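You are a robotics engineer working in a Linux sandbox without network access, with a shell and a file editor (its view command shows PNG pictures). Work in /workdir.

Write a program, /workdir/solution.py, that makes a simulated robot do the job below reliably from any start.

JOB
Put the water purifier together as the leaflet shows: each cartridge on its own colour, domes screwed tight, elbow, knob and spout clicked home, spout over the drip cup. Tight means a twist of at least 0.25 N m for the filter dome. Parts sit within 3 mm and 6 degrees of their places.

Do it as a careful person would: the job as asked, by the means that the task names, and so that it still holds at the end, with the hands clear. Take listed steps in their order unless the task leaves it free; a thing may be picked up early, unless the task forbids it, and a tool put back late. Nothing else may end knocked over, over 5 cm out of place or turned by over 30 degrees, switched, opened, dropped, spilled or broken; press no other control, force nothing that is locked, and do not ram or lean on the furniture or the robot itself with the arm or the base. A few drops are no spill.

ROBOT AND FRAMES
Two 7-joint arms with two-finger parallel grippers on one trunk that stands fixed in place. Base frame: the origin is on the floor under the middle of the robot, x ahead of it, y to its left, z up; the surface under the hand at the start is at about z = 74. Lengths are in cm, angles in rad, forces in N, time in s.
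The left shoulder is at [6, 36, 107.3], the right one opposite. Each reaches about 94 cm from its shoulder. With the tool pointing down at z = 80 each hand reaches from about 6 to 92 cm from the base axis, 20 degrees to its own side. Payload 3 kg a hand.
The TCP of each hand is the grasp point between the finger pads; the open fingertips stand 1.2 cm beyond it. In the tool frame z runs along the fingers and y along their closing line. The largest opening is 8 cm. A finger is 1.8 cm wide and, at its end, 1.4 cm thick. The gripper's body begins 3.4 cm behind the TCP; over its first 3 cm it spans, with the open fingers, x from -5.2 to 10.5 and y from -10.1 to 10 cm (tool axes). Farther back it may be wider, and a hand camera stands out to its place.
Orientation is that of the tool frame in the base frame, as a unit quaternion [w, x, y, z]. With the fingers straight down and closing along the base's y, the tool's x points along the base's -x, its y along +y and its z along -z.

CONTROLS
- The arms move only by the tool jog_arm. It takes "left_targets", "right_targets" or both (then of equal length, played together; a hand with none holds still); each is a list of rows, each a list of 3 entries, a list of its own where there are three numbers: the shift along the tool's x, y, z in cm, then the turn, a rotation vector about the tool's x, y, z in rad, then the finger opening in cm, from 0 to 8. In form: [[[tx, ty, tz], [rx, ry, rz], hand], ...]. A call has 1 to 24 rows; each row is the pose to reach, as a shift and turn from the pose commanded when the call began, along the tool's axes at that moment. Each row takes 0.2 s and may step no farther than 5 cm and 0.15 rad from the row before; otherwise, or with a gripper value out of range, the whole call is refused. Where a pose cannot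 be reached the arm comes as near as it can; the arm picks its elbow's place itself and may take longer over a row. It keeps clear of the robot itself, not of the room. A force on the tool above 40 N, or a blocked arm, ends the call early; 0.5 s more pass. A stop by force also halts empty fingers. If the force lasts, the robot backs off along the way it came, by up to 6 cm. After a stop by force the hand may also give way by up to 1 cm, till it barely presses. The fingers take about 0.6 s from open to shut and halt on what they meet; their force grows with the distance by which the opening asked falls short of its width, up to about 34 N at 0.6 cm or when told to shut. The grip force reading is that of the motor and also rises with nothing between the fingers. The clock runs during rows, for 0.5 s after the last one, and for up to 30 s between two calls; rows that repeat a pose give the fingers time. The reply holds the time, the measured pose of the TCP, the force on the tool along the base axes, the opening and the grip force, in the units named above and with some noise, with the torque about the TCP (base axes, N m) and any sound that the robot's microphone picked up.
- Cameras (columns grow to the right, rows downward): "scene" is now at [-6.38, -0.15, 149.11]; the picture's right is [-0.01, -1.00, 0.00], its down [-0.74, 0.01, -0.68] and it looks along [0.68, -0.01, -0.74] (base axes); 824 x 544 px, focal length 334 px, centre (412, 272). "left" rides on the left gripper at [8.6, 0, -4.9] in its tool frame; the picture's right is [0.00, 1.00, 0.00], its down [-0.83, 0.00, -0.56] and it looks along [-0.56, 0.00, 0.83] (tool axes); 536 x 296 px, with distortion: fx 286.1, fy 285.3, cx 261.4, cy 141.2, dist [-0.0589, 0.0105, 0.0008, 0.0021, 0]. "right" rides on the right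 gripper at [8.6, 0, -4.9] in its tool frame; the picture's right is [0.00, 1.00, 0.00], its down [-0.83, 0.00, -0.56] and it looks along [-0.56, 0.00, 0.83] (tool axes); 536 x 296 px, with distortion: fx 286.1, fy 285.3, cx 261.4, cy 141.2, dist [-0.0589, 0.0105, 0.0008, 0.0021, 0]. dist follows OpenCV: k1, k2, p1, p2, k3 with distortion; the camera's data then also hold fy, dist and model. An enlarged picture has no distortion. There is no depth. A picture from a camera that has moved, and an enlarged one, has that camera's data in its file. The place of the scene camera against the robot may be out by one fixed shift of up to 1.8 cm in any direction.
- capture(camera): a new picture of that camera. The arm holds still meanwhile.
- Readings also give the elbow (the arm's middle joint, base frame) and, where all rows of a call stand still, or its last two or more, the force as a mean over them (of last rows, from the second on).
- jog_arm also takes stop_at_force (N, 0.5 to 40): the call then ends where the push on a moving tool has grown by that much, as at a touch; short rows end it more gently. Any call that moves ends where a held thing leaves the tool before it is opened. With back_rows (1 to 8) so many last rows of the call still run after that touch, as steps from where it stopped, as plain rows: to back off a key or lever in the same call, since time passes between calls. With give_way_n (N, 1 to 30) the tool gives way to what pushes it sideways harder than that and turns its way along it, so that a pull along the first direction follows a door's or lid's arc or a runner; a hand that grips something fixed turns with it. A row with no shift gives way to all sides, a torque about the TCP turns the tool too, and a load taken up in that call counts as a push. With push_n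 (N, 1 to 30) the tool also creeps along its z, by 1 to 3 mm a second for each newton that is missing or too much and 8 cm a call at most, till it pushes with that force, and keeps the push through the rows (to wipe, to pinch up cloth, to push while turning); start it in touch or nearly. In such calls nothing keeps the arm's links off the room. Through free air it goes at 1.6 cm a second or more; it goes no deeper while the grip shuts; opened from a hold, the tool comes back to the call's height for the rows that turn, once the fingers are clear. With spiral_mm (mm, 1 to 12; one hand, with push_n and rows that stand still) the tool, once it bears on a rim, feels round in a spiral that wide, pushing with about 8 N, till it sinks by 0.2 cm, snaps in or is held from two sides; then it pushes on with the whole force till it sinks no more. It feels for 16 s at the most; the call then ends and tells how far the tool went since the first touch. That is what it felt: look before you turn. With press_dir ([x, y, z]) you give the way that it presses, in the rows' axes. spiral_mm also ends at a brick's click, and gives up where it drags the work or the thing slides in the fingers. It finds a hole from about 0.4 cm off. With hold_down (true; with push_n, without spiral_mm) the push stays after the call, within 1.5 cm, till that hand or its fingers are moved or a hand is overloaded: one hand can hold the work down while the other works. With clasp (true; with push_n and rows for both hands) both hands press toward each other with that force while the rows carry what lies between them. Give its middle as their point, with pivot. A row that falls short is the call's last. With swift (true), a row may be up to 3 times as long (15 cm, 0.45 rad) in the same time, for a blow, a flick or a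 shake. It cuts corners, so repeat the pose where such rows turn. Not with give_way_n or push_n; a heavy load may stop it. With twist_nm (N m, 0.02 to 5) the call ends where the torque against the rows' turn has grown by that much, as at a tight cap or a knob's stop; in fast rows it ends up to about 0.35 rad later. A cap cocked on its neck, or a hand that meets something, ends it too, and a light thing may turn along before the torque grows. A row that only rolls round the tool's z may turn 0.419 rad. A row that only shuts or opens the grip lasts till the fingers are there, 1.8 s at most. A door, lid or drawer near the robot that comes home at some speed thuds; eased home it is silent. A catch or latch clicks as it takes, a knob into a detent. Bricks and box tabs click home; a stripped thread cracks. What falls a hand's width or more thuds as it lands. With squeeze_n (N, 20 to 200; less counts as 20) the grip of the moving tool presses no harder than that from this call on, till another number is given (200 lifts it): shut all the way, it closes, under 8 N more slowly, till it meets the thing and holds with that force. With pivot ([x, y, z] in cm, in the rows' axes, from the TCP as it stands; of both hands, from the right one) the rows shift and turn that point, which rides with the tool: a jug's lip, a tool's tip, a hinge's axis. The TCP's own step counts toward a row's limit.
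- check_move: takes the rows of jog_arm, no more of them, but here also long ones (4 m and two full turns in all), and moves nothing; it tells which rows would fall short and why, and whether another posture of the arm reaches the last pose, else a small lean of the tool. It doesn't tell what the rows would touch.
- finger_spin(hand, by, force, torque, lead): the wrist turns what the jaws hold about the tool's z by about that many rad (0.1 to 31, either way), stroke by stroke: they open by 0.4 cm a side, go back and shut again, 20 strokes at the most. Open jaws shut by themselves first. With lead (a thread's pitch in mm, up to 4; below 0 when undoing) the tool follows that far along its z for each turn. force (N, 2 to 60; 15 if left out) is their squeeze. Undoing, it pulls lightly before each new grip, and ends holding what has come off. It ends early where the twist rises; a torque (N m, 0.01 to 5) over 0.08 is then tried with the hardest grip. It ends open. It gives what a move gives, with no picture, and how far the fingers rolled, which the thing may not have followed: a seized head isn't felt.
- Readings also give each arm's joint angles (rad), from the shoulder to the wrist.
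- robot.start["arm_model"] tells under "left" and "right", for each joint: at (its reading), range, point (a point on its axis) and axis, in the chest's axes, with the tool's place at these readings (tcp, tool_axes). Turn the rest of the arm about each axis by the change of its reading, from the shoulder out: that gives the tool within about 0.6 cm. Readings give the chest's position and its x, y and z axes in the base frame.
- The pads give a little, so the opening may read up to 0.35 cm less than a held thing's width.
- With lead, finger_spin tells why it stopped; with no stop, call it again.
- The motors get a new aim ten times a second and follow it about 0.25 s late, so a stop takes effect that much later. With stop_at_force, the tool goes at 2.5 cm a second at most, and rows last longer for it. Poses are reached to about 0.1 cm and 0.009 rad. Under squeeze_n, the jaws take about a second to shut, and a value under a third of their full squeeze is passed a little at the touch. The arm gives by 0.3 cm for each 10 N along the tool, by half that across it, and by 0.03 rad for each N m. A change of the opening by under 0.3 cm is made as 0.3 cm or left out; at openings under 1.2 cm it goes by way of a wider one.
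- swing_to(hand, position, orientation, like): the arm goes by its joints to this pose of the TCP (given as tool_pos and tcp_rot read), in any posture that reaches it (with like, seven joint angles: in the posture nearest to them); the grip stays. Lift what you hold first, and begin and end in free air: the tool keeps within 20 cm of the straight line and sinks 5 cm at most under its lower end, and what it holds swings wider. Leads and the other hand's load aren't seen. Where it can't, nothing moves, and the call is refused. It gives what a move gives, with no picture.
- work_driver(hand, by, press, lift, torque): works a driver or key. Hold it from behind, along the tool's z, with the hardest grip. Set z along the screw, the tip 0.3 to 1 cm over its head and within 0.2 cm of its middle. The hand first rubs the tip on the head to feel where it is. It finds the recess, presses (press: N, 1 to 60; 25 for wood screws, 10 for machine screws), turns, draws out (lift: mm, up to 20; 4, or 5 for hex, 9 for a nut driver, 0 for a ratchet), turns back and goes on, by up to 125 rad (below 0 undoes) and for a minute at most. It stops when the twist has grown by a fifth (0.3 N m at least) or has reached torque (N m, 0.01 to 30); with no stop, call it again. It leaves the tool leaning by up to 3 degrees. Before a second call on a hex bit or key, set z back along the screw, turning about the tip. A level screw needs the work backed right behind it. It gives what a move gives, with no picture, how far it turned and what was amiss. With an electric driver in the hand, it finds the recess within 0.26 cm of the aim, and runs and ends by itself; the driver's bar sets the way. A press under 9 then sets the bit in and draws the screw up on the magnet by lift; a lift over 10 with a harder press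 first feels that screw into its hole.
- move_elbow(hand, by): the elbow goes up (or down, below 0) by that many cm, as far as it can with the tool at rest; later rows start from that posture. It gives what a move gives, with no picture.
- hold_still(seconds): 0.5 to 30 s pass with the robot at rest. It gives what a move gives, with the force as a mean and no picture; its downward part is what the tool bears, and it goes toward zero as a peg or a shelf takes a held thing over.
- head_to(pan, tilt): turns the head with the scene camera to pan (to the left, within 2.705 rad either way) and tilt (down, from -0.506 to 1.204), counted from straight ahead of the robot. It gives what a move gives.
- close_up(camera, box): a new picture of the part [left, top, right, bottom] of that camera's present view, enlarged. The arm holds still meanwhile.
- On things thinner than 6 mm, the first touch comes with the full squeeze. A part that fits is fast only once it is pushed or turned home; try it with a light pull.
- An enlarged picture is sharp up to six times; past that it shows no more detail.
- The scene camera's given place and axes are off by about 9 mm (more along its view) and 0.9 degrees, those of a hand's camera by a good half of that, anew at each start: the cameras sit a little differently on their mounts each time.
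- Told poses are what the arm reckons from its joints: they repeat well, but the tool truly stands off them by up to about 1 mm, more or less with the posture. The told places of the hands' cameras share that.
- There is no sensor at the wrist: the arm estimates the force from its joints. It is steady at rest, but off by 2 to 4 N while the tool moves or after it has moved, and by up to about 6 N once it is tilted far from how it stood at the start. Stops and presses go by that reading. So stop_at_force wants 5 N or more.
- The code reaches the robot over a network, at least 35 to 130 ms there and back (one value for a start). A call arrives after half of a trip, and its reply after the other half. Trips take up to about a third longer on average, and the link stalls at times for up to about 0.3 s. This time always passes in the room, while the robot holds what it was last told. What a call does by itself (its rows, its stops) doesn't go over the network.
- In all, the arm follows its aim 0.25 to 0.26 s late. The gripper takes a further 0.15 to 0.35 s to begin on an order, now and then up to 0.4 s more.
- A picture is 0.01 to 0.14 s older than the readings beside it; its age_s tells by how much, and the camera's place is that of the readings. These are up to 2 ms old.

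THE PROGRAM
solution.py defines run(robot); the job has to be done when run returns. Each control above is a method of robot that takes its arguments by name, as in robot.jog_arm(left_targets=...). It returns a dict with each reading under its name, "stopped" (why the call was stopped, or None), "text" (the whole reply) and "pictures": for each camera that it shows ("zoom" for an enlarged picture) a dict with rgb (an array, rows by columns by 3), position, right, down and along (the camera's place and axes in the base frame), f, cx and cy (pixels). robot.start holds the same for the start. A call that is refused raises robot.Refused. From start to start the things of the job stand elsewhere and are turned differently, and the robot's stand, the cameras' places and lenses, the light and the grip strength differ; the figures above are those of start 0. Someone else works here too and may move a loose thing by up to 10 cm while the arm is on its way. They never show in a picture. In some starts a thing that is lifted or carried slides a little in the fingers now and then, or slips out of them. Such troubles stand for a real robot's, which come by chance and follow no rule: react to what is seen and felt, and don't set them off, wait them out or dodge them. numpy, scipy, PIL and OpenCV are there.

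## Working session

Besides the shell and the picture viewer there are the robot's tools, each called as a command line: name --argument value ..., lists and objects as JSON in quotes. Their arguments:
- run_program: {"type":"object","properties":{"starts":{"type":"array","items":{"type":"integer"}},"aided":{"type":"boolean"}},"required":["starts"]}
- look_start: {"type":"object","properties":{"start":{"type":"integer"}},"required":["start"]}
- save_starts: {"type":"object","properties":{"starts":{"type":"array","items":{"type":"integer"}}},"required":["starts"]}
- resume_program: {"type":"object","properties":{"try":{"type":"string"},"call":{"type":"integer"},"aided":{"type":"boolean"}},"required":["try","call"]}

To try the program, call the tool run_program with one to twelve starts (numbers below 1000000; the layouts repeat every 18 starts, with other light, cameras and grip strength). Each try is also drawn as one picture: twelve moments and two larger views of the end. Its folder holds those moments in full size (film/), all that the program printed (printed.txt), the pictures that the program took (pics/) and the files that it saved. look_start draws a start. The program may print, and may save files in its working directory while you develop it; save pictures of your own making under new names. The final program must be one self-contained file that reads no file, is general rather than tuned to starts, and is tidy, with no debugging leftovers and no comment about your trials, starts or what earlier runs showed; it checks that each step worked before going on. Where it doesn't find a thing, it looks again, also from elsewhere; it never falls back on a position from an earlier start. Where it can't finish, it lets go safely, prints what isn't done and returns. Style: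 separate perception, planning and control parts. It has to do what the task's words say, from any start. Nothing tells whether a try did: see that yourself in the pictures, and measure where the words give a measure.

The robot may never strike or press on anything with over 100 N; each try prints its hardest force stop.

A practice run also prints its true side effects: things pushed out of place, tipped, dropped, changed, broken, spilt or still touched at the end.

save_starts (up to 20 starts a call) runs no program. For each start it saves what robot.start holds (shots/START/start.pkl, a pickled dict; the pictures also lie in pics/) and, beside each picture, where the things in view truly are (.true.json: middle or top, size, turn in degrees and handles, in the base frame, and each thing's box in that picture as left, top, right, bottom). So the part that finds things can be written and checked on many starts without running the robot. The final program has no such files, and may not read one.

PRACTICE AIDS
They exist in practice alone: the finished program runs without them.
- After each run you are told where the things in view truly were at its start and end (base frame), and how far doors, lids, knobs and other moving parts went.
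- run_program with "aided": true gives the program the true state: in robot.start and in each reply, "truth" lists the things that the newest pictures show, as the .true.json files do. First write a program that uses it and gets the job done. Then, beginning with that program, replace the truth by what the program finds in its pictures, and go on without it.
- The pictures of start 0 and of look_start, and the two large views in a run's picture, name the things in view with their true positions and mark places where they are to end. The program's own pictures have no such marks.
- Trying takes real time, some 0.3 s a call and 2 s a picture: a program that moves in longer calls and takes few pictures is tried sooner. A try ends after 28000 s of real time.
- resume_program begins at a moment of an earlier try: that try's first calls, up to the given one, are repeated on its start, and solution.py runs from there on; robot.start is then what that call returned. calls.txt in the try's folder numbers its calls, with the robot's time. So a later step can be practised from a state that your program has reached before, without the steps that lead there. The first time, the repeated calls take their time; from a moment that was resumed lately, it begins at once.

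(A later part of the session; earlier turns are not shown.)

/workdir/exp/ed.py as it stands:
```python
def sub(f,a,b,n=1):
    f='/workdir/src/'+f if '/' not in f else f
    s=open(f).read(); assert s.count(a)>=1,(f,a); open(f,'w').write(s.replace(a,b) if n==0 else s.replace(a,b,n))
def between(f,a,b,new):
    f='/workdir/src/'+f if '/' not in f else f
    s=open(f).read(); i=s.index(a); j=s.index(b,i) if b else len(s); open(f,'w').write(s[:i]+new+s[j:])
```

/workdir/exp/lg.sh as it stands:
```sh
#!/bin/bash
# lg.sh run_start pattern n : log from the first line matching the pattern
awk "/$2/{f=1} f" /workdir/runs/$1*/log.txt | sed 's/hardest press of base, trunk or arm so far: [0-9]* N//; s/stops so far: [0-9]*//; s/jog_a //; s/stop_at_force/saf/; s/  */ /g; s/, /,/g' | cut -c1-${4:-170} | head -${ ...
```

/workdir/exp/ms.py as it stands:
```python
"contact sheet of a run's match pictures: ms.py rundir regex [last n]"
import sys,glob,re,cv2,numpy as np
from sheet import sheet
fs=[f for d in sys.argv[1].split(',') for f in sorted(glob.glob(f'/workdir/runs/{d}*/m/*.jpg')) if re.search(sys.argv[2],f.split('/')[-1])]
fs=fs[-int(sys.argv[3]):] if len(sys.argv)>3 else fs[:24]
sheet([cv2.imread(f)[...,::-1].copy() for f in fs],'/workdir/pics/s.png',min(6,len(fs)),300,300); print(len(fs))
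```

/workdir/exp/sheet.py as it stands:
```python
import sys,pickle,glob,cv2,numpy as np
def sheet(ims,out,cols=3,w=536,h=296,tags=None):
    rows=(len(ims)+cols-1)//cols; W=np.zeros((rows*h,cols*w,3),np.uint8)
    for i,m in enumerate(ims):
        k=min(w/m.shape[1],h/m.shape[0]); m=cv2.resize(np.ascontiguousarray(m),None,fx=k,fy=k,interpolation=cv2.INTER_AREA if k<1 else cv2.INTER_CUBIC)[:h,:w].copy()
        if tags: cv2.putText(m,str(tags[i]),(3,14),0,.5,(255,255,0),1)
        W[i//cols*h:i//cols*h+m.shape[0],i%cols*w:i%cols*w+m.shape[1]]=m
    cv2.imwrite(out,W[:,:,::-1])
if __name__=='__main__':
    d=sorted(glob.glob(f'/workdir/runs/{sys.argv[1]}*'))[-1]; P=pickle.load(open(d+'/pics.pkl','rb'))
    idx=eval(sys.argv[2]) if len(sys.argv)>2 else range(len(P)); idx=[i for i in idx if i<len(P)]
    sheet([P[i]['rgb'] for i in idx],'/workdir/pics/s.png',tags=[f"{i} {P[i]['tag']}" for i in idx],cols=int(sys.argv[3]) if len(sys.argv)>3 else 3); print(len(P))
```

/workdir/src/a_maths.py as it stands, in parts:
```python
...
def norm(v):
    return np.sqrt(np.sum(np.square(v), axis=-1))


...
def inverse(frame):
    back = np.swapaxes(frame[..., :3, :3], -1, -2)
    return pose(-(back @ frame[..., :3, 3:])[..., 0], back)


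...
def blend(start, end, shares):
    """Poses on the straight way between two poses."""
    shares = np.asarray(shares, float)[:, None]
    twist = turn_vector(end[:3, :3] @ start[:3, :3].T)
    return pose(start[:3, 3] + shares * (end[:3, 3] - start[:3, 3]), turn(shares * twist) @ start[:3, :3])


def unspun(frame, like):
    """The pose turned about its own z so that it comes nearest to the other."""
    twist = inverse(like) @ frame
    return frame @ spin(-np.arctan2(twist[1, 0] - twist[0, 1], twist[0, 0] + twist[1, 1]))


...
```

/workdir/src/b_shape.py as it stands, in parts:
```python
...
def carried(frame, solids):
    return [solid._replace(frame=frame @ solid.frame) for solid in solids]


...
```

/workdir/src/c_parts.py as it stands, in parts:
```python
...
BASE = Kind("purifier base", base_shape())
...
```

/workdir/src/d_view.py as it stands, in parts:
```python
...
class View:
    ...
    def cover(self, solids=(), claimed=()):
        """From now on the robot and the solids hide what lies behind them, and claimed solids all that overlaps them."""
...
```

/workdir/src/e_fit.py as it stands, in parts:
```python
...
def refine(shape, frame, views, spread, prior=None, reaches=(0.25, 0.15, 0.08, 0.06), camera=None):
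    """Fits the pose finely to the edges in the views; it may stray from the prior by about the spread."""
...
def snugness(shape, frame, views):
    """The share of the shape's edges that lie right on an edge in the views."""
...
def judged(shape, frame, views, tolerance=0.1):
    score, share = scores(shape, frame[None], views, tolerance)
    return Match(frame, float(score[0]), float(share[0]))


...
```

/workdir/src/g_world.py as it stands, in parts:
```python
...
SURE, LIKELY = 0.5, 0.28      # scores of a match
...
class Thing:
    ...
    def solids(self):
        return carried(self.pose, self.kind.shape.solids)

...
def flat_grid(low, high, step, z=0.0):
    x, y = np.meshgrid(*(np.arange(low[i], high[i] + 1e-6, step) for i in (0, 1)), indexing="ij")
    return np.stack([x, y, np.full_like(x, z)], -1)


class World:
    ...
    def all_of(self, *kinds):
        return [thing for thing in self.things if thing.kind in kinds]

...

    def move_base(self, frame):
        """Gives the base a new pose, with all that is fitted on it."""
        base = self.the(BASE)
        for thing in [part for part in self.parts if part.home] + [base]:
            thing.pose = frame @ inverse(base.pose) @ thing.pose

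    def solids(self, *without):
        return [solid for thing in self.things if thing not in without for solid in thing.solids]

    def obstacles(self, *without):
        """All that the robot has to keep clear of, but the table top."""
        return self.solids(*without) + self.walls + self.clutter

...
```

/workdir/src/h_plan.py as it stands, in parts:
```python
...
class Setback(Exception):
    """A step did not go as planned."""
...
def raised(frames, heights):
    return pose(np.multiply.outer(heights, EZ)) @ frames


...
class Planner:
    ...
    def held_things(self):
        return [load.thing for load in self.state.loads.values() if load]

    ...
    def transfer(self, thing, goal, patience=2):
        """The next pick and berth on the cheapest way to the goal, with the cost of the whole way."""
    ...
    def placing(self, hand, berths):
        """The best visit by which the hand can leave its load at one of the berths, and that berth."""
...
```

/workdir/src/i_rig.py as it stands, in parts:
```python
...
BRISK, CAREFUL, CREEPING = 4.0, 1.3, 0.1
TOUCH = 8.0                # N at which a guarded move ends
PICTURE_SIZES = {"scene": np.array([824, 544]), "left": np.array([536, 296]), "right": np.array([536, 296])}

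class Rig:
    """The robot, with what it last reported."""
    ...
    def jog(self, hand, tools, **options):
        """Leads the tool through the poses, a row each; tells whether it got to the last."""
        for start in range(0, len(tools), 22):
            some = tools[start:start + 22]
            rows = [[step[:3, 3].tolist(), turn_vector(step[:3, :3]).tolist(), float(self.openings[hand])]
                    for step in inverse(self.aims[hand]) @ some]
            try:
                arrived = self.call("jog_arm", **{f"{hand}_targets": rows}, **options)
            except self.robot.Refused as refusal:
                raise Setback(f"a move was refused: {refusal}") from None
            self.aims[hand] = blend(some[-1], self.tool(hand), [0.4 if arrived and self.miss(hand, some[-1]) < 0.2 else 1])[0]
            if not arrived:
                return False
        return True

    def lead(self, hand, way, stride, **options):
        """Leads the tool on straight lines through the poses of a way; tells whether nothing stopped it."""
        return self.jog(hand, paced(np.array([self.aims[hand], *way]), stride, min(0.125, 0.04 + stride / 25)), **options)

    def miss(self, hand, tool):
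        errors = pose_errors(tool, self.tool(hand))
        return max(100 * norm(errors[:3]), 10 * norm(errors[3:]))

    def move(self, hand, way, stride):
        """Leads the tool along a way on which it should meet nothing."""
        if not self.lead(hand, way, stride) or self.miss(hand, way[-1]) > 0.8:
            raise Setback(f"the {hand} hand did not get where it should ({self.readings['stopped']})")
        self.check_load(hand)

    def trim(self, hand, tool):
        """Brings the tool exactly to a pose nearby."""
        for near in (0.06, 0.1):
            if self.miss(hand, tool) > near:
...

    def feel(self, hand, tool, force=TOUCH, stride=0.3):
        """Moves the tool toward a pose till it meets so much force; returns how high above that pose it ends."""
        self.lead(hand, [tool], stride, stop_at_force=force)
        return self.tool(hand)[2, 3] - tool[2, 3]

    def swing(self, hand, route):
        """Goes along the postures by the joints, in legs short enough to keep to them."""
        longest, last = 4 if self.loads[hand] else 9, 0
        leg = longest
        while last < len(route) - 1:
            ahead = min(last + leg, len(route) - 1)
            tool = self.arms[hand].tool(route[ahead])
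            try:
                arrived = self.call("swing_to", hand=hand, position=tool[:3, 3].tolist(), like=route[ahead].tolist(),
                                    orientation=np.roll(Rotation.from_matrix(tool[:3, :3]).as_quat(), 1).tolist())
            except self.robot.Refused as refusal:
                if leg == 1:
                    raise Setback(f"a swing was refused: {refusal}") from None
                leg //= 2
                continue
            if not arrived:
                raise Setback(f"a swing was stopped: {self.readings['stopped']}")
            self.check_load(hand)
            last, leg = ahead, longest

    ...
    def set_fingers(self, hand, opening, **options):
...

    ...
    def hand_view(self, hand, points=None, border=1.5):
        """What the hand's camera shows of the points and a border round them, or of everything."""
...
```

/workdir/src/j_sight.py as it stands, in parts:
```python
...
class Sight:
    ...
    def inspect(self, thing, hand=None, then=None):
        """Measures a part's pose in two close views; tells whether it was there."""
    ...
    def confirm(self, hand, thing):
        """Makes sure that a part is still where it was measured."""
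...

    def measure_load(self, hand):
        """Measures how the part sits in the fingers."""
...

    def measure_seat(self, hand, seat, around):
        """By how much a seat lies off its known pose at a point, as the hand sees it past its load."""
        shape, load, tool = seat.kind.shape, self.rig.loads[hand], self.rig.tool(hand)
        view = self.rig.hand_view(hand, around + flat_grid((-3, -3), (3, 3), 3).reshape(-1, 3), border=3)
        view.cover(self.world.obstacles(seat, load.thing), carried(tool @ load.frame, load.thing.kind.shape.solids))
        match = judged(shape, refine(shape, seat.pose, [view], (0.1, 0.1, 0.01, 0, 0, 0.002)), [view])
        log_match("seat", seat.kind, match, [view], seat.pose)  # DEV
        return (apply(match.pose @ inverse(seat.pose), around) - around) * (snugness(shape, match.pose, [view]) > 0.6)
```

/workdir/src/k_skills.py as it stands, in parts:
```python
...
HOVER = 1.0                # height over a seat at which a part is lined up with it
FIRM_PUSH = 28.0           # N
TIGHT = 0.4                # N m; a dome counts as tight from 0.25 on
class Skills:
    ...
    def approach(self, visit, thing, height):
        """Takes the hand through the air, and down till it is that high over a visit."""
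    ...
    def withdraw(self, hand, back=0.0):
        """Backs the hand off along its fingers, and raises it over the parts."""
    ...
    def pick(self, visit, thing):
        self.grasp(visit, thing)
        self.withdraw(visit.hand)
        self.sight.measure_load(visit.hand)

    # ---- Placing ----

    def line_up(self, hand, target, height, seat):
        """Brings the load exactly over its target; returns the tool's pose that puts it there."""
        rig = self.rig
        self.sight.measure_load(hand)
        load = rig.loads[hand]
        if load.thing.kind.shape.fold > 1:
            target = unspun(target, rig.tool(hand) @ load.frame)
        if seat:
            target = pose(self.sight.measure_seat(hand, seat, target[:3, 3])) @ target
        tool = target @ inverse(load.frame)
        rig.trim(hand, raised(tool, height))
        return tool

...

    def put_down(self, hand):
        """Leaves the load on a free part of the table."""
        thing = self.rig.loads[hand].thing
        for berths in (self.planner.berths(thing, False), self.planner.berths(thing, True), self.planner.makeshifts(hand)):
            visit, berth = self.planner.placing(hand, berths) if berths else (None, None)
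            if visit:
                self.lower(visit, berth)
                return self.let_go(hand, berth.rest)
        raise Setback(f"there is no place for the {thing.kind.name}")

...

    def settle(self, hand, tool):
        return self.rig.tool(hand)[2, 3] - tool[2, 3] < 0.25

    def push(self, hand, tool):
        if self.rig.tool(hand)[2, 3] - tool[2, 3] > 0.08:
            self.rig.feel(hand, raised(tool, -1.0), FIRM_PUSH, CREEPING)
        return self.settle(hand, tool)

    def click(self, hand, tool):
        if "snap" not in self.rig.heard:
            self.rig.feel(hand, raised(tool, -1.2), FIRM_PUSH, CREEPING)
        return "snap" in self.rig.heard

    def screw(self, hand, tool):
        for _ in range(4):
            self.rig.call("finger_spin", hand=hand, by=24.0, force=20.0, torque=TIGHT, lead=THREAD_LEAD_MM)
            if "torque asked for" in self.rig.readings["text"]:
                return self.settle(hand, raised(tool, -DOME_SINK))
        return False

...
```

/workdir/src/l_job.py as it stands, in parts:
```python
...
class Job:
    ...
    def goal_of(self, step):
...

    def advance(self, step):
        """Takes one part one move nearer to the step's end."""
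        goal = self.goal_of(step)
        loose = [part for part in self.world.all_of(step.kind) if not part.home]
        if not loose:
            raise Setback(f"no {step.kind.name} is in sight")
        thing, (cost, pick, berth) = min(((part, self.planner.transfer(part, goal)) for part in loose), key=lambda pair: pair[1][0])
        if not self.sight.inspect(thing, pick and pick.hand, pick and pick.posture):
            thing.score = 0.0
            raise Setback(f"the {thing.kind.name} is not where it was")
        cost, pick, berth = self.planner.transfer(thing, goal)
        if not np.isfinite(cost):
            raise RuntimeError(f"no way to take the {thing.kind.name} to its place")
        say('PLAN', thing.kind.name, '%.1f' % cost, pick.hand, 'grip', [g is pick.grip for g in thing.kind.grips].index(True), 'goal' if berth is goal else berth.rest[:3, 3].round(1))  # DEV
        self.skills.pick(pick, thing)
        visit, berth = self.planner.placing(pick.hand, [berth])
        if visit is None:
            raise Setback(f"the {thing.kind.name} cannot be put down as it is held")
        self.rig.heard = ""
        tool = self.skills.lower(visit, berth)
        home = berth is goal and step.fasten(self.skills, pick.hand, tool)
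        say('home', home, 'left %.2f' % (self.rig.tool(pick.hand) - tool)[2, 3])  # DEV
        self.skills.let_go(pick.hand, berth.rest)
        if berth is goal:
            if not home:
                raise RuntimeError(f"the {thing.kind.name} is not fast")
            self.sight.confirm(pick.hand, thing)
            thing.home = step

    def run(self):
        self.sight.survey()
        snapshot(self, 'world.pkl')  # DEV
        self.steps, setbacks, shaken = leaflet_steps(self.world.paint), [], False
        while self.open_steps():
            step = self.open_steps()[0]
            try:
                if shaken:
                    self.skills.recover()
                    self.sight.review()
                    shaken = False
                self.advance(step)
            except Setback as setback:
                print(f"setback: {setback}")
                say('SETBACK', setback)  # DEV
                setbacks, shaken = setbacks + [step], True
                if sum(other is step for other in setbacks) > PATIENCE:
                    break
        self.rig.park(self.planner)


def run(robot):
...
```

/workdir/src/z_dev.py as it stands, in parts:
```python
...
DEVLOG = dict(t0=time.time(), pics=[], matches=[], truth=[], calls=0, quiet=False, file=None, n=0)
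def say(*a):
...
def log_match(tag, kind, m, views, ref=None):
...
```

```bash
cd /workdir && grep -n "PLAN\|SETB\|left \|home" runs/025_start42/log.txt | cut -c1-100 | tail -22; grep -B7 -A1 SETBACK runs/025_start42/log.txt | sed 's/hardest press of base, trunk or arm so far: [0-9]* N//; s/stops so far: [0-9]*//; s/jog_a //; s/stop_at_force/saf/; s/  */ /g; s/, /,/g' | cut -c1-200; echo; grep -B5 SETBACK runs/025_start50/log.txt | sed 's/hardest press of base, trunk or arm so far: [0-9]* N//; s/stops so far: [0-9]*//; s/jog_a //; s/stop_at_force/saf/; s/  */ /g; s/, /,/g' | cut -c1-200
```

```text
186: 369 PLAN black cartridge 0.9 right grip 0 goal
203: 401 left -0.04 [-0.02  0.04]
204: 401 home True left -0.04
212: 412 PLAN orange cartridge 0.9 right grip 0 goal
228: 446 left 0.01 [0.03 0.08]
229: 446 home True left 0.01
237: 463 PLAN stopper 2.6 right grip 3 goal
253: 493 left 0.53 [0.04 0.01]
255: 506 home True left -0.04
258: 513 SETBACK the right hand did not get where it should (None)
290: 541 PLAN stopper 1.6 right grip 2 goal
306: 568 left -0.01 [-0.03  0.03]
307: 568 home True left -0.01
315: 583 PLAN stopper 2.6 right grip 1 goal
320: 591 SETBACK the stopper has moved
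358: 634 PLAN stopper 2.6 right grip 3 goal
374: 663 left 0.52 [-0.   -0.01]
376: 676 home True left -0.06
379: 682 SETBACK the right hand did not get where it should (None)
410: 711 PLAN stopper 1.7 right grip 2 goal
426: 736 left -0.11 [0.03 0.01]
427: 736 home True left -0.11
 487 r 1 [66.1,-17.46,91.2] F [-0.9,-2.7,2.1] w 1.16 
 493 r 11 {'saf': 8.0} [66.11,-17.46,89.75] F [-2.5,-1.8,3.2] w 1.16 stopped in row 11 (right hand): the force on the tool changed by as much as was asked; the commanded pose now lies on the row's lin
 493 left 0.53 [0.04 0.01]
 506 r 16 {'saf': 28.0} [66.15,-17.49,89.18] F [-4.9,-0.8,21.7] w 1.16 
 506 home True left -0.04
 511 r 2 [66.22,-17.5,89.18] F [-3.3,-2.8,1.8] w 2.77 
 513 r 3 [66.04,-17.53,89.72] F [-1.7,-2.7,1.6] w 2.77 
 513 SETBACK the right hand did not get where it should (None)
 514 r 3 [66.06,-17.46,91.23] F [-0.5,-3.4,0.3] w 2.77 
--
 582 r 9 [75.61,-46.17,93.53] F [-0.9,0.3,2.1] w 2.77 
 583 inspect #109 stopper 0.78 sh1.00 sn0.84 e9999989 [64.9,-52.05,75.33] tilt 0 
 583 PLAN stopper 2.6 right grip 1 goal
 587 r 11 [64.89,-51.99,93.54] F [0.8,-2.8,0.1] w 2.77 
 587 glance #110 stopper 0.72 sh1.00 sn0.83 e9889989 [64.84,-52.02,75.35] tilt 1 moved [-0.06,0.04,0.02,-0.24,-1.0,0.0]
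 590 r 11 [64.96,-52.0,80.03] F [2.9,-1.2,1.3] w 2.77 
 591 glance #111 stopper 0.01 sh1.00 sn0.29 e0000009 [64.93,-52.05,75.35] tilt 0 moved [0.03,0.0,0.02,0.43,-0.46,0.01]
 591 SETBACK the stopper has moved
 592 r 3 [64.92,-52.04,81.45] F [1.7,-0.3,1.1] w 2.77 
--
 658 r 1 [66.45,-27.37,91.12] F [0.4,-0.7,0.8] w 1.16 
 663 r 11 {'saf': 8.0} [66.41,-27.39,89.72] F [-0.1,-1.6,1.9] w 1.16 stopped in row 11 (right hand): the force on the tool changed by as much as was asked; the commanded pose now lies on the row's lin
 663 left 0.52 [-0. -0.01]
 676 r 16 {'saf': 28.0} [66.47,-27.3,89.14] F [-5.0,-2.2,22.6] w 1.16 
 676 home True left -0.06
 680 r 2 [66.55,-27.33,89.15] F [0.2,-0.1,2.5] w 2.77 
 682 r 3 [66.41,-27.31,89.69] F [0.0,-0.6,2.1] w 2.77 
 682 SETBACK the right hand did not get where it should (None)
 683 r 3 [66.44,-27.36,91.21] F [-1.2,-1.2,1.7] w 2.77 

 500 left 0.48 [0.08 0.07]
 510 r 15 {'saf': 28.0} [65.28,-13.84,88.86] F [-2.9,1.5,18.7] w 1.18 
 510 home True left 0.02
 514 r 2 [65.26,-13.84,88.87] F [1.3,0.6,1.6] w 2.78 
 516 r 3 [65.18,-14.01,89.39] F [-0.4,0.6,-0.5] w 2.78 
 516 SETBACK the right hand did not get where it should (None)
--
 635 left 0.57 [0.04 0.01]
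 646 r 16 {'saf': 28.0} [64.92,-23.81,89.17] F [-4.6,1.1,19.3] w 1.18 
 646 home True left 0.02
 651 r 2 [64.98,-23.86,89.18] F [1.7,0.1,0.1] w 2.78 
 653 r 3 [64.72,-24.0,89.58] F [1.4,-0.1,-0.5] w 2.78 
 653 SETBACK the right hand did not get where it should (None)
--
 705 left 0.11 [0.02 0.02]
 714 r 12 {'saf': 28.0} [64.92,-23.78,89.09] F [-2.8,0.1,24.1] w 1.18 
 714 home True left 0.04
 719 r 2 [64.97,-23.81,89.11] F [1.2,0.6,0.8] w 2.78 
 722 r 3 [64.77,-23.97,89.31] F [1.6,-0.5,1.4] w 2.78 
 722 SETBACK the right hand did not get where it should (None)
--
 791 left 1.59 [0.02 0.03]
 793 r 1 [65.22,-23.83,91.06] F [3.2,1.1,-1.8] w 1.18 
 793 in hand #135 stopper 0.48 sh0.89 sn0.46 e5857589 [0.62,0.04,1.68] tilt 167 moved [-0.19,0.04,0.14,-2.82,-1.15,1.11]
 794 seat #136 purifier base 0.19 sh0.25 sn0.40 e0076849 [60.36,-23.65,77.1] tilt 0 moved [0.02,0.04,0.0,0.0,-0.0,0.0]
 795 r 1 [65.09,-23.77,91.15] F [2.2,-0.4,-2.0] w 1.18 
 795 SETBACK the stopper does not go in
```

```bash
cd /workdir && grep -h "commanded pose" runs/025_start42/log.txt runs/0*/printed.txt | sed 's/.*stopped in row/row/' | sed 's/row [0-9]*//' | sort | uniq -c | sort -rn | cut -c1-400 | head -5; head -c 600 runs/025_start42/calls.txt; ls runs/025_start42; du -sh runs
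```

```text
      2  (right hand): the force on the tool passed its limit at 40 N (the readings are from after the stop); the commanded pose is now the measured one']
      2  (right hand): the force on the tool changed by as much as was asked; the commanded pose now lies on the row's line, as far along as the tool got
      2  (right hand): the arm was blocked; the commanded pose is now the measured one']
      2  (right hand): the arm was blocked (forearm on something outside); the commanded pose is now the measured one']
      1 [-0.04  0.14 -0.24  2.44 -0.85 -0.3   0.64] [ 64. -42. 100.] [ 0.71 -0.   -0.71] ok [-1.26  0.07  1.48 -0.07  0.45  0.55 -1.14] dt 4.4 stopped (right hand): the arm was blocked (forearm on something outside); the commanded pose is now the measured one
1 0.1 s capture
2 6.0 s jog_arm
3 7.6 s swing_to
4 10.0 s swing_to
5 11.8 s swing_to
6 11.9 s capture
7 12.8 s capture
8 12.9 s close_up
9 12.9 s close_up
10 13.0 s close_up
11 13.1 s close_up
12 13.1 s close_up
13 13.2 s close_up
14 13.2 s close_up
15 13.3 s close_up
16 13.4 s close_up
17 13.9 s capture
18 18.0 s jog_arm
19 18.0 s close_up
20 18.5 s close_up
21 18.6 s close_up
22 18.6 s close_up
23 23.4 s jog_arm
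24 23.5 s close_up
25 23.7 s close_up
26 23.7 s close_up
27 24.0 s close_up
28 29.1 s jog_arm
29 32.0 s jog_arm
30 32.1 s close_up
31 32.2 s close_up
32 32.3 s close_up
33 32.4 s clocalls.txt
end.pkl
film
film.png
log.txt
m
pics
printed.txt
solution.py
v
world.pkl
1.6G	runs
```

```bash
cd /workdir && grep -n "dome\|SETB\|PLAN st\|find #.* 0\.[4-9]" runs/025_start50/log.txt | cut -c1-120 | tail -24; grep -n "glance.*0\.[012][0-9] sh\(0.[3-9]\|1\)" runs/025_start*/log.txt | cut -c1-150 | head -20
```

```text
60: 134 find #33 hose elbow 0.43 sh0.78 sn0.81 e8971679 [55.95, 8.19, 74.97] tilt 90 
67: 181 inspect #37 filter dome 0.57 sh1.00 sn0.67 e8667789 [71.68, -51.45, 76.8] tilt 90 
229: 472 PLAN stopper 1.6 right grip 0 goal
250: 516 SETBACK the right hand did not get where it should (None)
262: 530 glance #95 filter dome 0.69 sh1.00 sn0.75 e8788899 [43.9, -52.62, 76.81] tilt 91 moved [-0.01, 0.0, 0.02, 0.09,
263: 530 glance #95 filter dome 0.50 sh0.97 sn0.83 e6574599 [54.61, -55.23, 76.81] tilt 91 moved [0.0, -0.01, 0.0, -0.01
274: 530 glance #95 filter dome 0.02 sh1.00 sn0.21 e0010049 [71.65, -51.52, 76.8] tilt 90 moved [-0.03, -0.06, 0.0, 0.07
278: 539 inspect #97 filter dome 0.08 sh1.00 sn0.26 e0111258 [72.46, -50.58, 80.17] tilt 1 
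279: 548 find #97 filter dome 0.41 sh1.00 sn0.63 e3665589 [77.22, -49.04, 76.81] tilt 91 
280: 548 find #97 filter dome 0.42 sh1.00 sn0.65 e3665589 [77.21, -49.04, 76.81] tilt 91 
283: 560 inspect #99 filter dome 0.57 sh1.00 sn0.63 e7778779 [77.1, -48.77, 76.79] tilt 91 
287: 567 PLAN stopper 1.5 right grip 2 goal
312: 607 PLAN stopper 2.1 right grip 1 goal
333: 653 SETBACK the right hand did not get where it should (None)
345: 667 glance #115 filter dome 0.69 sh1.00 sn0.73 e8787899 [43.89, -52.62, 76.81] tilt 91 moved [-0.02, 0.0, 0.02, 0.1
346: 667 glance #115 filter dome 0.49 sh0.97 sn0.84 e5583699 [54.61, -55.22, 76.8] tilt 91 moved [0.0, -0.0, -0.01, 0.0,
358: 668 glance #115 filter dome 0.43 sh1.00 sn0.64 e4565589 [77.08, -48.95, 76.92] tilt 91 moved [-0.02, -0.18, 0.12, 0
362: 676 PLAN stopper 1.5 right grip 1 goal
383: 722 SETBACK the right hand did not get where it should (None)
397: 738 glance #123 filter dome 0.69 sh1.00 sn0.72 e8787899 [43.9, -52.61, 76.81] tilt 91 moved [-0.01, 0.01, 0.01, 0.0
398: 738 glance #123 filter dome 0.48 sh0.97 sn0.82 e6574599 [54.61, -55.22, 76.81] tilt 91 moved [-0.0, -0.0, -0.0, -0.
410: 738 glance #123 filter dome 0.41 sh1.00 sn0.64 e3565589 [77.09, -48.95, 76.92] tilt 91 moved [-0.01, -0.18, 0.13, -
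414: 747 PLAN stopper 1.5 right grip 2 goal
447: 795 SETBACK the stopper does not go in
runs/025_start42/log.txt:319: 591 glance #111 stopper 0.01 sh1.00 sn0.29 e0000009 [64.93, -52.05, 75.35] tilt 0 moved [0.03, 0.0, 0.02, 0.43, -0.46, 0
runs/025_start42/log.txt:342: 609 glance #112 stopper 0.02 sh0.62 sn0.16 e0000009 [64.98, -52.1, 75.44] tilt 1 moved [0.08, -0.05, 0.11, 1.75, -0.28, 
runs/025_start50/log.txt:274: 530 glance #95 filter dome 0.02 sh1.00 sn0.21 e0010049 [71.65, -51.52, 76.8] tilt 90 moved [-0.03, -0.06, 0.0, 0.07, -0.
runs/025_start50/log.txt:406: 738 glance #123 drip cup 0.29 sh0.30 sn0.96 e9990089 [29.07, -54.52, 74.92] tilt 1 moved [-0.02, -0.03, 0.01, -0.4, 0.48
```

```bash
cd /workdir/exp && python3 - <<'EOF'
from ed import *
sub('i_rig.py','''            self.aims[hand] = blend(some[-1], self.tool(hand), [0.4 if arrived and self.miss(hand, some[-1]) < 0.2 else 1])[0]
''','''            near, pressing = self.miss(hand, some[-1]) < 0.2, "stop_at_force" in options
            self.aims[hand] = blend(some[-1], self.tool(hand), [0.4 * near if arrived and (near or pressing) else 1])[0]
''')
between('i_rig.py','    def feel(','    def swing(','''    def height_over(self, hand, tool):
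        return self.tool(hand)[2, 3] - tool[2, 3]

    def feel(self, hand, tool, force=TOUCH, stride=0.2):
        """Lowers the tool to a pose unless it meets so much force; returns how high above that pose it ends."""
        self.lead(hand, [tool], stride, stop_at_force=force)
        return self.height_over(hand, tool)

    def press(self, hand, tool, force):
        """Pushes down toward a pose with that force, and eases off again."""
        self.feel(hand, raised(tool, -force * GIVE), force, CREEPING)
        slack = self.height_over(hand, self.aims[hand])
        if slack > 0.1:
            self.lead(hand, [raised(self.aims[hand], slack)], 0.4)

''')
sub('i_rig.py','''PICTURE_SIZES =''','''GIVE = 0.05                # cm by which the arm may give for each N
PICTURE_SIZES =''')
between('j_sight.py','    def measure_seat(',None,'''    def measure_seat(self, hand, seat, around):
        """Measures a seat's pose round a point, as the hand sees it past its load."""
        shape, load = seat.kind.shape, self.rig.loads[hand]
        view = self.rig.hand_view(hand, around + flat_grid((-3, -3), (3, 3), 3).reshape(-1, 3), border=3)
        view.cover(self.world.obstacles(seat, load.thing), self.load_solids(hand))
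        frame = refine(shape, seat.pose, [view], (0.1, 0.1, 0.002, 0, 0, 0.002))
        log_match("seat", seat.kind, judged(shape, frame, [view]), [view], seat.pose)  # DEV
        if snugness(shape, frame, [view]) > 0.6:
            self.world.move(seat, frame)

    def load_solids(self, hand):
        load = self.rig.loads[hand]
        return carried(self.rig.tool(hand) @ load.frame, load.thing.kind.shape.solids) if load else []

    def watch(self, hand):
        """Takes a wide look, and comes to doubt the loose parts that it should show and does not."""
        view, held = self.rig.hand_view(hand), self.planner.held_things()
        for part in self.world.parts:
            if not part.home and part not in held and norm(part.centre - view.eye) < 50:
                view.cover(self.world.obstacles(part, *held), self.load_solids(hand))
                match = judged(part.kind.shape, part.pose, [view], 0.25)
                if match.share > 0.6: say('watch', DEVLOG['n'], part.kind.name, '%.2f' % match.score)  # DEV
                if match.share > 0.6 and match.score < 0.4 * LIKELY:
                    part.score = 0.0
''')
between('g_world.py','    def move_base(','    def solids(self, *without)','''    def move(self, thing, frame):
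        """Gives a thing a new pose; the base takes along all that is fitted on it."""
        for part in self.parts if thing.kind is BASE else ():
            if part.home:
                part.pose = frame @ inverse(thing.pose) @ part.pose
        thing.pose = frame

''')
between('k_skills.py','    def line_up(','    def put_down(','''    def line_up(self, hand, place, seat, height):
        """Brings the load exactly over a place on its seat; returns the tool's pose that puts it there."""
        rig = self.rig
        self.sight.measure_load(hand)
        if seat:
            self.sight.measure_seat(hand, seat, (seat.pose @ place)[:3, 3])
        load, target = rig.loads[hand], seat.pose @ place if seat else place
        if load.thing.kind.shape.fold > 1:
            target = unspun(target, rig.tool(hand) @ load.frame)
        tool = target @ inverse(load.frame)
        rig.trim(hand, raised(tool, height))
        return tool

    def lower(self, visit, berth):
        """Lowers the load till it touches its berth, and makes sure that it has gone in."""
        rig, hand, seat = self.rig, visit.hand, berth.seat
        thing, entry = rig.loads[hand].thing, min(berth.depth, 1.6)
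        place = inverse(seat.pose) @ visit.part if seat else visit.part
        self.approach(visit, thing, berth.depth + HOVER + 0.5)
        tool = self.line_up(hand, place, seat, berth.depth + HOVER)
        if berth.depth > entry:
            if rig.feel(hand, raised(tool, HOVER), stride=0.4) > 0.3:
                raise Setback(f"the {thing.kind.name} does not pass over what is under it")
            tool = self.line_up(hand, place, seat, HOVER)
        for _ in range(3):
            rig.feel(hand, raised(tool, -0.1))
            say('left %.2f' % rig.height_over(hand, tool), (rig.tool(hand) - tool)[:2, 3].round(2))  # DEV
            if rig.height_over(hand, tool) < max(0.3, entry - 0.3):
                return tool
            rig.move(hand, [raised(tool, entry + HOVER)], 0.6)
            tool = self.line_up(hand, place, seat, entry + HOVER)
        raise Setback(f"the {thing.kind.name} does not go in")

    def let_go(self, hand, tool, berth):
        """Leaves the load, which has been brought to its berth by that pose of the tool."""
        rig = self.rig
        thing, grip, frame = rig.loads[hand]
        rig.loads[hand], thing.pose = None, berth.rest @ inverse(berth.release) @ tool @ frame
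        rig.set_fingers(hand, grip.opening)
        self.withdraw(hand, grip.back)

''')
sub('k_skills.py','''                self.lower(visit, berth)
                return self.let_go(hand, berth.rest)''','''                return self.let_go(hand, self.lower(visit, berth), berth)''')
between('k_skills.py','    def settle(','    def screw(','''    def settle(self, hand, tool):
        return self.rig.height_over(hand, tool) < 0.25

    def push(self, hand, tool):
        for force, gap in zip(FIRM_PUSHES, (0.08, 0.2)):
            if self.rig.height_over(hand, tool) > gap:
                self.rig.press(hand, tool, force)
        return self.settle(hand, tool)

    def click(self, hand, tool):
        for force in FIRM_PUSHES:
            if "snap" not in self.rig.heard:
                self.rig.press(hand, tool, force)
        return "snap" in self.rig.heard

''')
sub('k_skills.py','FIRM_PUSH = 28.0           # N','FIRM_PUSHES = (26.0, 33.0)       # N')
sub('k_skills.py','''        self.sight.measure_load(visit.hand)

''','''        self.sight.measure_load(visit.hand)
        self.sight.watch(visit.hand)

''')
between('l_job.py','    def advance(','    def run(self)','''    def advance(self, step):
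        """Takes one part one move nearer to the step's end."""
        goal = self.goal_of(step)
        loose = [part for part in self.world.all_of(step.kind) if not part.home]
        if not loose:
            raise Setback(f"no {step.kind.name} is in sight")
        thing, (cost, pick, berth) = min(((part, self.planner.transfer(part, goal)) for part in loose), key=lambda pair: pair[1][0])
        thing.score = 0.0
        self.sight.inspect(thing, pick and pick.hand, pick and pick.posture)
        self.sight.watch(self.rig.busy_hand)
        for part in self.world.parts:
            if part.score < SURE and (part is thing or not self.sight.inspect(part)):
                raise Setback(f"the {part.kind.name} is not where it was")
        cost, pick, berth = self.planner.transfer(thing, goal)
        if not np.isfinite(cost):
            raise RuntimeError(f"no way to take the {thing.kind.name} to its place")
        say('PLAN', thing.kind.name, '%.1f' % cost, pick.hand, 'grip', [g is pick.grip for g in thing.kind.grips].index(True), 'goal' if berth is goal else berth.rest[:3, 3].round(1))  # DEV
        self.skills.pick(pick, thing)
        visit, berth = self.planner.placing(pick.hand, [berth])
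        if visit is None:
            raise Setback(f"the {thing.kind.name} cannot be put down as it is held")
        self.rig.heard = ""
        tool = self.skills.lower(visit, berth)
        if berth is goal and step.fasten(self.skills, pick.hand, tool):
            thing.home = step
        say('home', bool(thing.home), 'left %.2f' % (self.rig.tool(pick.hand) - tool)[2, 3])  # DEV
        self.skills.let_go(pick.hand, tool, berth)
        if berth is goal:
            if not thing.home:
                raise RuntimeError(f"the {thing.kind.name} is not fast")
            self.sight.confirm(pick.hand, thing)

''')
EOF
cd .. && python3 build.py && python3 -c "import solution" && echo ok
```

```text
ok
```

run_program --starts '[42,50]' --aided true

```text
start 42: the program ran to its end; ended at 673 s after 379 calls; force stops 0; side effects: none; picture: runs/026_start42/film.png
truly, at the start (base frame, cm): purifier base middle [61.9, -27.6, 77.1], turned -87.0 degrees; sealing ring middle [45.3, -10.8, 75.7], turned -100.0 degrees; sediment cartridge middle [70.9, 5.5, 78.2], turned -59.0 degrees; cartridge stopper middle [31.0, -43.8, 75.3], turned -32.0 degrees; sealing ring middle [44.0, -18.2, 75.7], turned -100.0 degrees; carbon cartridge middle [60.8, -1.8, 78.2], turned -97.0 degrees; cartridge stopper middle [33.4, -37.8, 75.3], turned 59.0 degrees; sealing ring middle [42.8, -25.6, 75.7], turned -100.0 degrees; mineral cartridge middle [50.4, -1.7, 78.2], turned 36.0 degrees; cartridge stopper middle [64.8, -51.9, 75.3], turned 85.0 degrees; drip cup middle [48.4, -55.3, 74.9], turned 7.0 degrees; drip grid middle [37.6, -58.5, 75.1], turned -99.0 degrees; filter dome middle [50.2, -47.2, 80.2], turned -103.0 degrees; filter dome middle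 [57.4, -51.0, 80.2], turned -113.0 degrees; filter dome middle [74.3, -58.4, 76.7], turned -10.0 degrees; hose elbow middle [78.8, 2.0, 75.0], turned -92.0 degrees
truly, at the end (base frame, cm): purifier base middle [61.8, -27.4, 77.1], turned -87.0 degrees; sealing ring middle [66.0, -17.3, 77.0], turned -125.0 degrees; sediment cartridge middle [65.9, -17.3, 82.8], turned -95.0 degrees; cartridge stopper middle [66.9, -37.1, 87.4], turned 134.0 degrees; sealing ring middle [66.5, -27.3, 77.0], turned -140.0 degrees; carbon cartridge middle [66.3, -27.2, 82.8], turned -104.0 degrees; sealing ring middle [67.0, -37.2, 77.0], turned -158.0 degrees; mineral cartridge middle [66.9, -37.1, 82.8], turned -20.0 degrees; cartridge stopper middle [66.3, -27.2, 87.4], turned 127.0 degrees; drip cup middle [48.4, -55.3, 74.9], turned 7.0 degrees; drip grid middle [37.6, -58.5, 75.1], turned -99.0 degrees; filter dome middle [66.4, -27.2, 83.5], turned 120.0 degrees; filter dome middle [65.9, -17.2, 83.5], turned 100.0 degrees; filter dome middle [74.3, -58.4, 76.7], turned -10.0 degrees; hose elbow middle [78.8, 2.0, 75.0], turned -92.0 degrees; curved spout middle [61.9, 6.2, 75.3], turned -11.0 degrees
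EXC RuntimeError('the filter dome is not fast')
1323 s 487 MB pics 156 open 7

start 50: the program ran to its end; ended at 940 s after 542 calls; force stops 0; side effects: wp dome0 is still touched; picture: runs/026_start50/film.png
truly, at the start (base frame, cm): purifier base middle [60.3, -23.7, 77.1], turned -92.0 degrees; sealing ring middle [41.6, -8.2, 75.7], turned -99.0 degrees; sediment cartridge middle [46.9, 4.9, 78.2], turned -107.0 degrees; cartridge stopper middle [44.8, -30.8, 75.2], turned 77.0 degrees; sealing ring middle [40.4, -15.6, 75.7], turned -99.0 degrees; carbon cartridge middle [58.1, -1.2, 78.2], turned -8.0 degrees; cartridge stopper middle [32.6, -16.6, 75.3], turned -4.0 degrees; sealing ring middle [39.2, -23.0, 75.7], turned -99.0 degrees; mineral cartridge middle [49.1, 11.6, 78.2], turned 112.0 degrees; cartridge stopper middle [63.0, -44.4, 75.3], turned -166.0 degrees; drip cup middle [29.1, -54.6, 74.9], turned -14.0 degrees; drip grid middle [36.0, -55.2, 75.1], turned -99.0 degrees; filter dome middle [44.0, -52.7, 76.7], turned -31.0 degrees; filter dome middle [54.7, -55.3, 76.7], turned -161.0 degrees; filter dome middle [71.7, -51.7, 76.7], turned 125.0 degrees; hose elbow middle [56.0, 8.2, 75.0], turned -36.0 degrees
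truly, at the end (base frame, cm): purifier base middle [60.0, -23.7, 77.1], turned -92.0 degrees; sediment cartridge middle [65.0, -13.9, 82.8], turned -156.0 degrees; cartridge stopper middle [64.1, -33.8, 87.4], turned 88.0 degrees; carbon cartridge middle [64.5, -23.9, 82.8], turned -44.0 degrees; sealing ring middle [64.1, -33.8, 77.0], turned -142.0 degrees; mineral cartridge middle [64.1, -33.8, 82.8], turned 58.0 degrees; drip cup middle [29.1, -54.6, 74.9], turned -14.0 degrees; drip grid middle [36.0, -55.2, 75.1], turned -99.0 degrees; filter dome middle [40.0, -33.2, 159.4], turned -62.0 degrees; filter dome middle [65.1, -13.9, 83.5], turned -25.0 degrees; filter dome middle [64.6, -23.9, 83.5], turned 59.0 degrees; hose elbow middle [56.0, 8.2, 75.0], turned -36.0 degrees; curved spout middle [72.6, 5.3, 76.4], turned -18.0 degrees; tap knob middle [29.6, -38.0, 75.0], turned 25.0 degrees
setback: the filter dome cannot be put down as it is held
setback: there is no place for the filter dome
setback: there is no place for the filter dome
1720 s 440 MB pics 208 open 6
```

```bash
cd /workdir && F='s/hardest press of base, trunk or arm so far: [0-9]* N//; s/stops so far: [0-9]*//; s/jog_a //; s/stop_at_force/saf/; s/  */ /g; s/, /,/g'; for s in 42 50; do awk '/PLAN filter/{f=1} f' runs/026_start$s/log.txt | grep "PLAN\|SETB\|left \|home\|finge\|in hand\|seat" | sed "$F" | cut -c1-190 | head -70; echo; done; cat runs/026_start*/log.txt | grep " watch" | awk '{print $NF}' | sort -n | head -12 | tr '\n' ' '
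```

```text
 638 PLAN filter dome 0.8 right grip 0 goal
 655 in hand #139 filter dome 0.37 sh0.90 sn0.76 e6888749 [0.03,-0.01,4.87] tilt 180 moved [0.03,-0.01,-0.03,-0.2,0.23,0.0]
 666 in hand #141 filter dome 0.42 sh0.90 sn0.73 e7998749 [0.03,-0.01,4.87] tilt 180 moved [-0.0,-0.0,-0.0,0.09,0.06,-0.0]
 666 seat #142 purifier base 0.25 sh0.23 sn0.93 e0998079 [62.02,-27.57,77.1] tilt 0 moved [0.05,-0.06,-0.0,-0.0,-0.0,0.03]
 680 in hand #143 filter dome 0.32 sh0.90 sn0.60 e5786548 [0.01,-0.0,4.84] tilt 180 moved [-0.02,0.01,-0.03,-0.06,-0.06,0.0]
 681 seat #144 purifier base 0.22 sh0.21 sn0.99 e0998059 [62.01,-27.54,77.1] tilt 0 moved [-0.01,0.03,-0.0,-0.0,-0.0,0.03]
 684 left -0.08 [0.06 0.02]
 860 finge r {'by': 24.0,'force': 20.0,'torque': 0.4,'lead': 3.0} [65.9,-17.24,88.55] F [0.1,-0.4,1.3] w 6.8 fingers rolled: 18.85 strokes: 7
 951 finge r {'by': 24.0,'force': 20.0,'torque': 0.4,'lead': 3.0} [65.88,-17.35,88.45] F [0.6,-0.6,1.2] w 6.67 fingers rolled: 3.63 strokes: 4 stopped: the twist at the wrist rose to the tor
 951 home True left -1.19
 965 PLAN filter dome 0.8 right grip 0 goal
 980 in hand #151 filter dome 0.35 sh0.90 sn0.75 e7887847 [0.0,-0.01,4.89] tilt 180 moved [0.0,-0.01,-0.01,-0.15,0.13,0.0]
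 989 in hand #153 filter dome 0.35 sh0.90 sn0.77 e7888847 [0.05,0.02,4.92] tilt 180 moved [0.05,0.03,0.03,-0.1,0.04,0.0]
 990 seat #154 purifier base 0.30 sh0.26 sn0.94 e0999969 [62.0,-27.49,77.1] tilt 0 moved [-0.01,0.05,-0.0,0.0,-0.0,0.01]
1004 in hand #155 filter dome 0.32 sh0.90 sn0.62 e4987548 [0.02,0.03,4.88] tilt 180 moved [-0.03,0.01,-0.03,0.07,-0.05,0.0]
1004 seat #156 purifier base 0.30 sh0.28 sn0.96 e0998969 [62.01,-27.44,77.1] tilt 0 moved [0.01,0.05,-0.0,0.0,-0.0,0.01]
1009 left -0.05 [-0.04 0.01]
1209 finge r {'by': 24.0,'force': 20.0,'torque': 0.4,'lead': 3.0} [66.43,-27.21,88.82] F [0.9,-1.2,0.5] w 6.77 fingers rolled: 18.675 strokes: 7
1320 finge r {'by': 24.0,'force': 20.0,'torque': 0.4,'lead': 3.0} [66.42,-27.23,88.72] F [1.0,-1.8,0.8] w 6.86 fingers rolled: 3.334 strokes: 4 stopped: the twist at the wrist rose to the to
1320 home False left -0.96

 753 PLAN filter dome 7.5 right grip 8 [41.7 6.8 74. ]
 776 in hand #151 filter dome 0.41 sh0.51 sn0.60 e7768979 [4.02,0.01,2.43] tilt 120 moved [-0.05,0.01,0.08,-0.04,0.18,0.07]
 793 in hand #153 filter dome 0.39 sh0.51 sn0.64 e9878968 [4.04,0.03,2.44] tilt 120 moved [0.02,0.02,0.02,0.06,-0.36,-0.11]
 799 left 0.04 [ 0.02 -0.05]
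 799 home False left 0.04
 813 PLAN filter dome 1.0 right grip 0 goal
 828 in hand #159 filter dome 0.39 sh0.89 sn0.70 e7897848 [-0.07,-0.01,4.85] tilt 180 moved [-0.07,-0.01,-0.05,0.3,0.15,-0.0]
 834 in hand #161 filter dome 0.41 sh0.88 sn0.72 e6898759 [-0.08,-0.04,4.84] tilt 180 moved [-0.01,-0.02,-0.01,-0.03,-0.24,-0.0]
 834 seat #162 purifier base 0.25 sh0.21 sn0.91 e0999069 [60.19,-23.5,77.1] tilt 0 moved [0.01,0.04,0.0,0.0,-0.0,0.07]
 844 in hand #163 filter dome 0.35 sh0.89 sn0.61 e5897648 [-0.08,-0.04,4.84] tilt 180 moved [-0.0,-0.0,0.0,-0.08,0.22,0.0]
 845 seat #164 purifier base 0.23 sh0.20 sn1.00 e0999059 [60.19,-23.48,77.1] tilt 0 moved [-0.0,0.01,0.0,0.0,0.0,0.01]
 849 left -0.11 [-0.03 -0. ]
1002 finge r {'by': 24.0,'force': 20.0,'torque': 0.4,'lead': 3.0} [64.96,-13.64,88.61] F [1.6,0.5,0.9] w 6.79 fingers rolled: 18.85 strokes: 7
1101 finge r {'by': 24.0,'force': 20.0,'torque': 0.4,'lead': 3.0} [64.85,-13.62,88.46] F [-0.7,0.9,0.8] w 6.78 fingers rolled: 3.316 strokes: 4 stopped: the twist at the wrist rose to the to
1101 home True left -1.18
1118 PLAN filter dome 11.2 right grip 12 [37.3 2.4 76.8]
1137 in hand #171 filter dome 0.32 sh0.86 sn0.61 e7887639 [-0.1,-0.0,-0.02] tilt 90 moved [0.1,-0.0,-0.02,0.0,0.4,0.09]
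1149 in hand #173 filter dome 0.39 sh0.86 sn0.65 e6888659 [-0.08,-0.01,-0.03] tilt 90 moved [0.01,-0.0,-0.01,0.0,-0.16,-0.12]
1154 left -0.02 [-0.03 0.06]
1154 home False left -0.02
1168 PLAN filter dome 5.9 right grip 8 [41.7 6.8 74. ]
1187 in hand #179 filter dome 0.42 sh0.51 sn0.58 e6969979 [4.02,0.02,2.39] tilt 120 moved [-0.05,0.02,0.04,-0.01,0.33,0.02]
1205 in hand #181 filter dome 0.39 sh0.51 sn0.65 e9787968 [4.07,0.03,2.41] tilt 121 moved [0.05,0.01,0.02,0.11,-0.87,-0.19]
1209 left 0.08 [ 0.05 -0.06]
1209 home False left 0.08
1226 PLAN filter dome 0.9 right grip 0 goal
1242 in hand #187 filter dome 0.41 sh0.89 sn0.73 e7898848 [-0.06,0.0,4.86] tilt 180 moved [-0.06,0.0,-0.04,0.08,0.23,-0.0]
1252 in hand #189 filter dome 0.40 sh0.89 sn0.74 e7998848 [-0.08,-0.01,4.85] tilt 180 moved [-0.02,-0.01,-0.02,-0.02,0.02,0.0]
1252 seat #190 purifier base 0.34 sh0.26 sn0.94 e0999999 [60.1,-23.42,77.1] tilt 0 moved [-0.09,0.07,0.0,0.0,-0.0,0.12]
1263 in hand #191 filter dome 0.31 sh0.89 sn0.68 e4897648 [-0.04,-0.01,4.84] tilt 180 moved [0.03,-0.0,-0.01,0.03,0.07,0.0]
1264 seat #192 purifier base 0.30 sh0.23 sn0.96 e9999079 [60.1,-23.42,77.1] tilt 0 moved [-0.0,-0.0,0.0,0.0,0.0,0.06]
1268 left -0.10 [-0. -0.05]
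1444 finge r {'by': 24.0,'force': 20.0,'torque': 0.4,'lead': 3.0} [64.64,-23.61,88.47] F [2.2,1.0,0.2] w 6.7 fingers rolled: 19.024 strokes: 7
1606 finge r {'by': 24.0,'force': 20.0,'torque': 0.4,'lead': 3.0} [65.0,-23.88,88.46] F [1.3,1.3,0.5] w 6.71 fingers rolled: 4.241 strokes: 6 stopped: the twist at the wrist rose to the torq
1606 home True left -1.18
1622 PLAN filter dome 12.0 right grip 17 [37.3 11.2 76.8]
1641 in hand #199 filter dome 0.59 sh0.70 sn0.69 e9889888 [3.45,-0.01,3.58] tilt 45 moved [-0.08,-0.01,0.05,0.02,-0.41,-0.02]
1656 in hand #201 filter dome 0.57 sh0.70 sn0.76 e9689989 [3.43,-0.01,3.62] tilt 45 moved [-0.02,-0.0,0.04,0.05,-0.01,-0.05]
1660 left -0.09 [-0.02 0.04]
1660 home False left -0.09
1675 PLAN filter dome 5.8 right grip 7 [41.7 6.8 74. ]
1697 in hand #207 filter dome 0.17 sh0.59 sn0.89 e7605726 [-3.51,-0.0,2.2] tilt 123 moved [0.56,-0.0,-0.15,-0.33,2.54,-0.19]
1698 SETBACK the filter dome cannot be put down as it is held
1701 SETBACK there is no place for the filter dome
1703 SETBACK there is no place for the filter dome

0.25 0.29 0.30 0.32 0.36 0.37 0.38 0.39 0.40 0.43 0.44 0.44 
```

```bash
cd /workdir/exp && python3 ms.py 026_start50 "inhand_(15[13]|163|171|199|207)|inspect_20[0-9]|glance_(165|194|193|20)" 18
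```

```text
12
```

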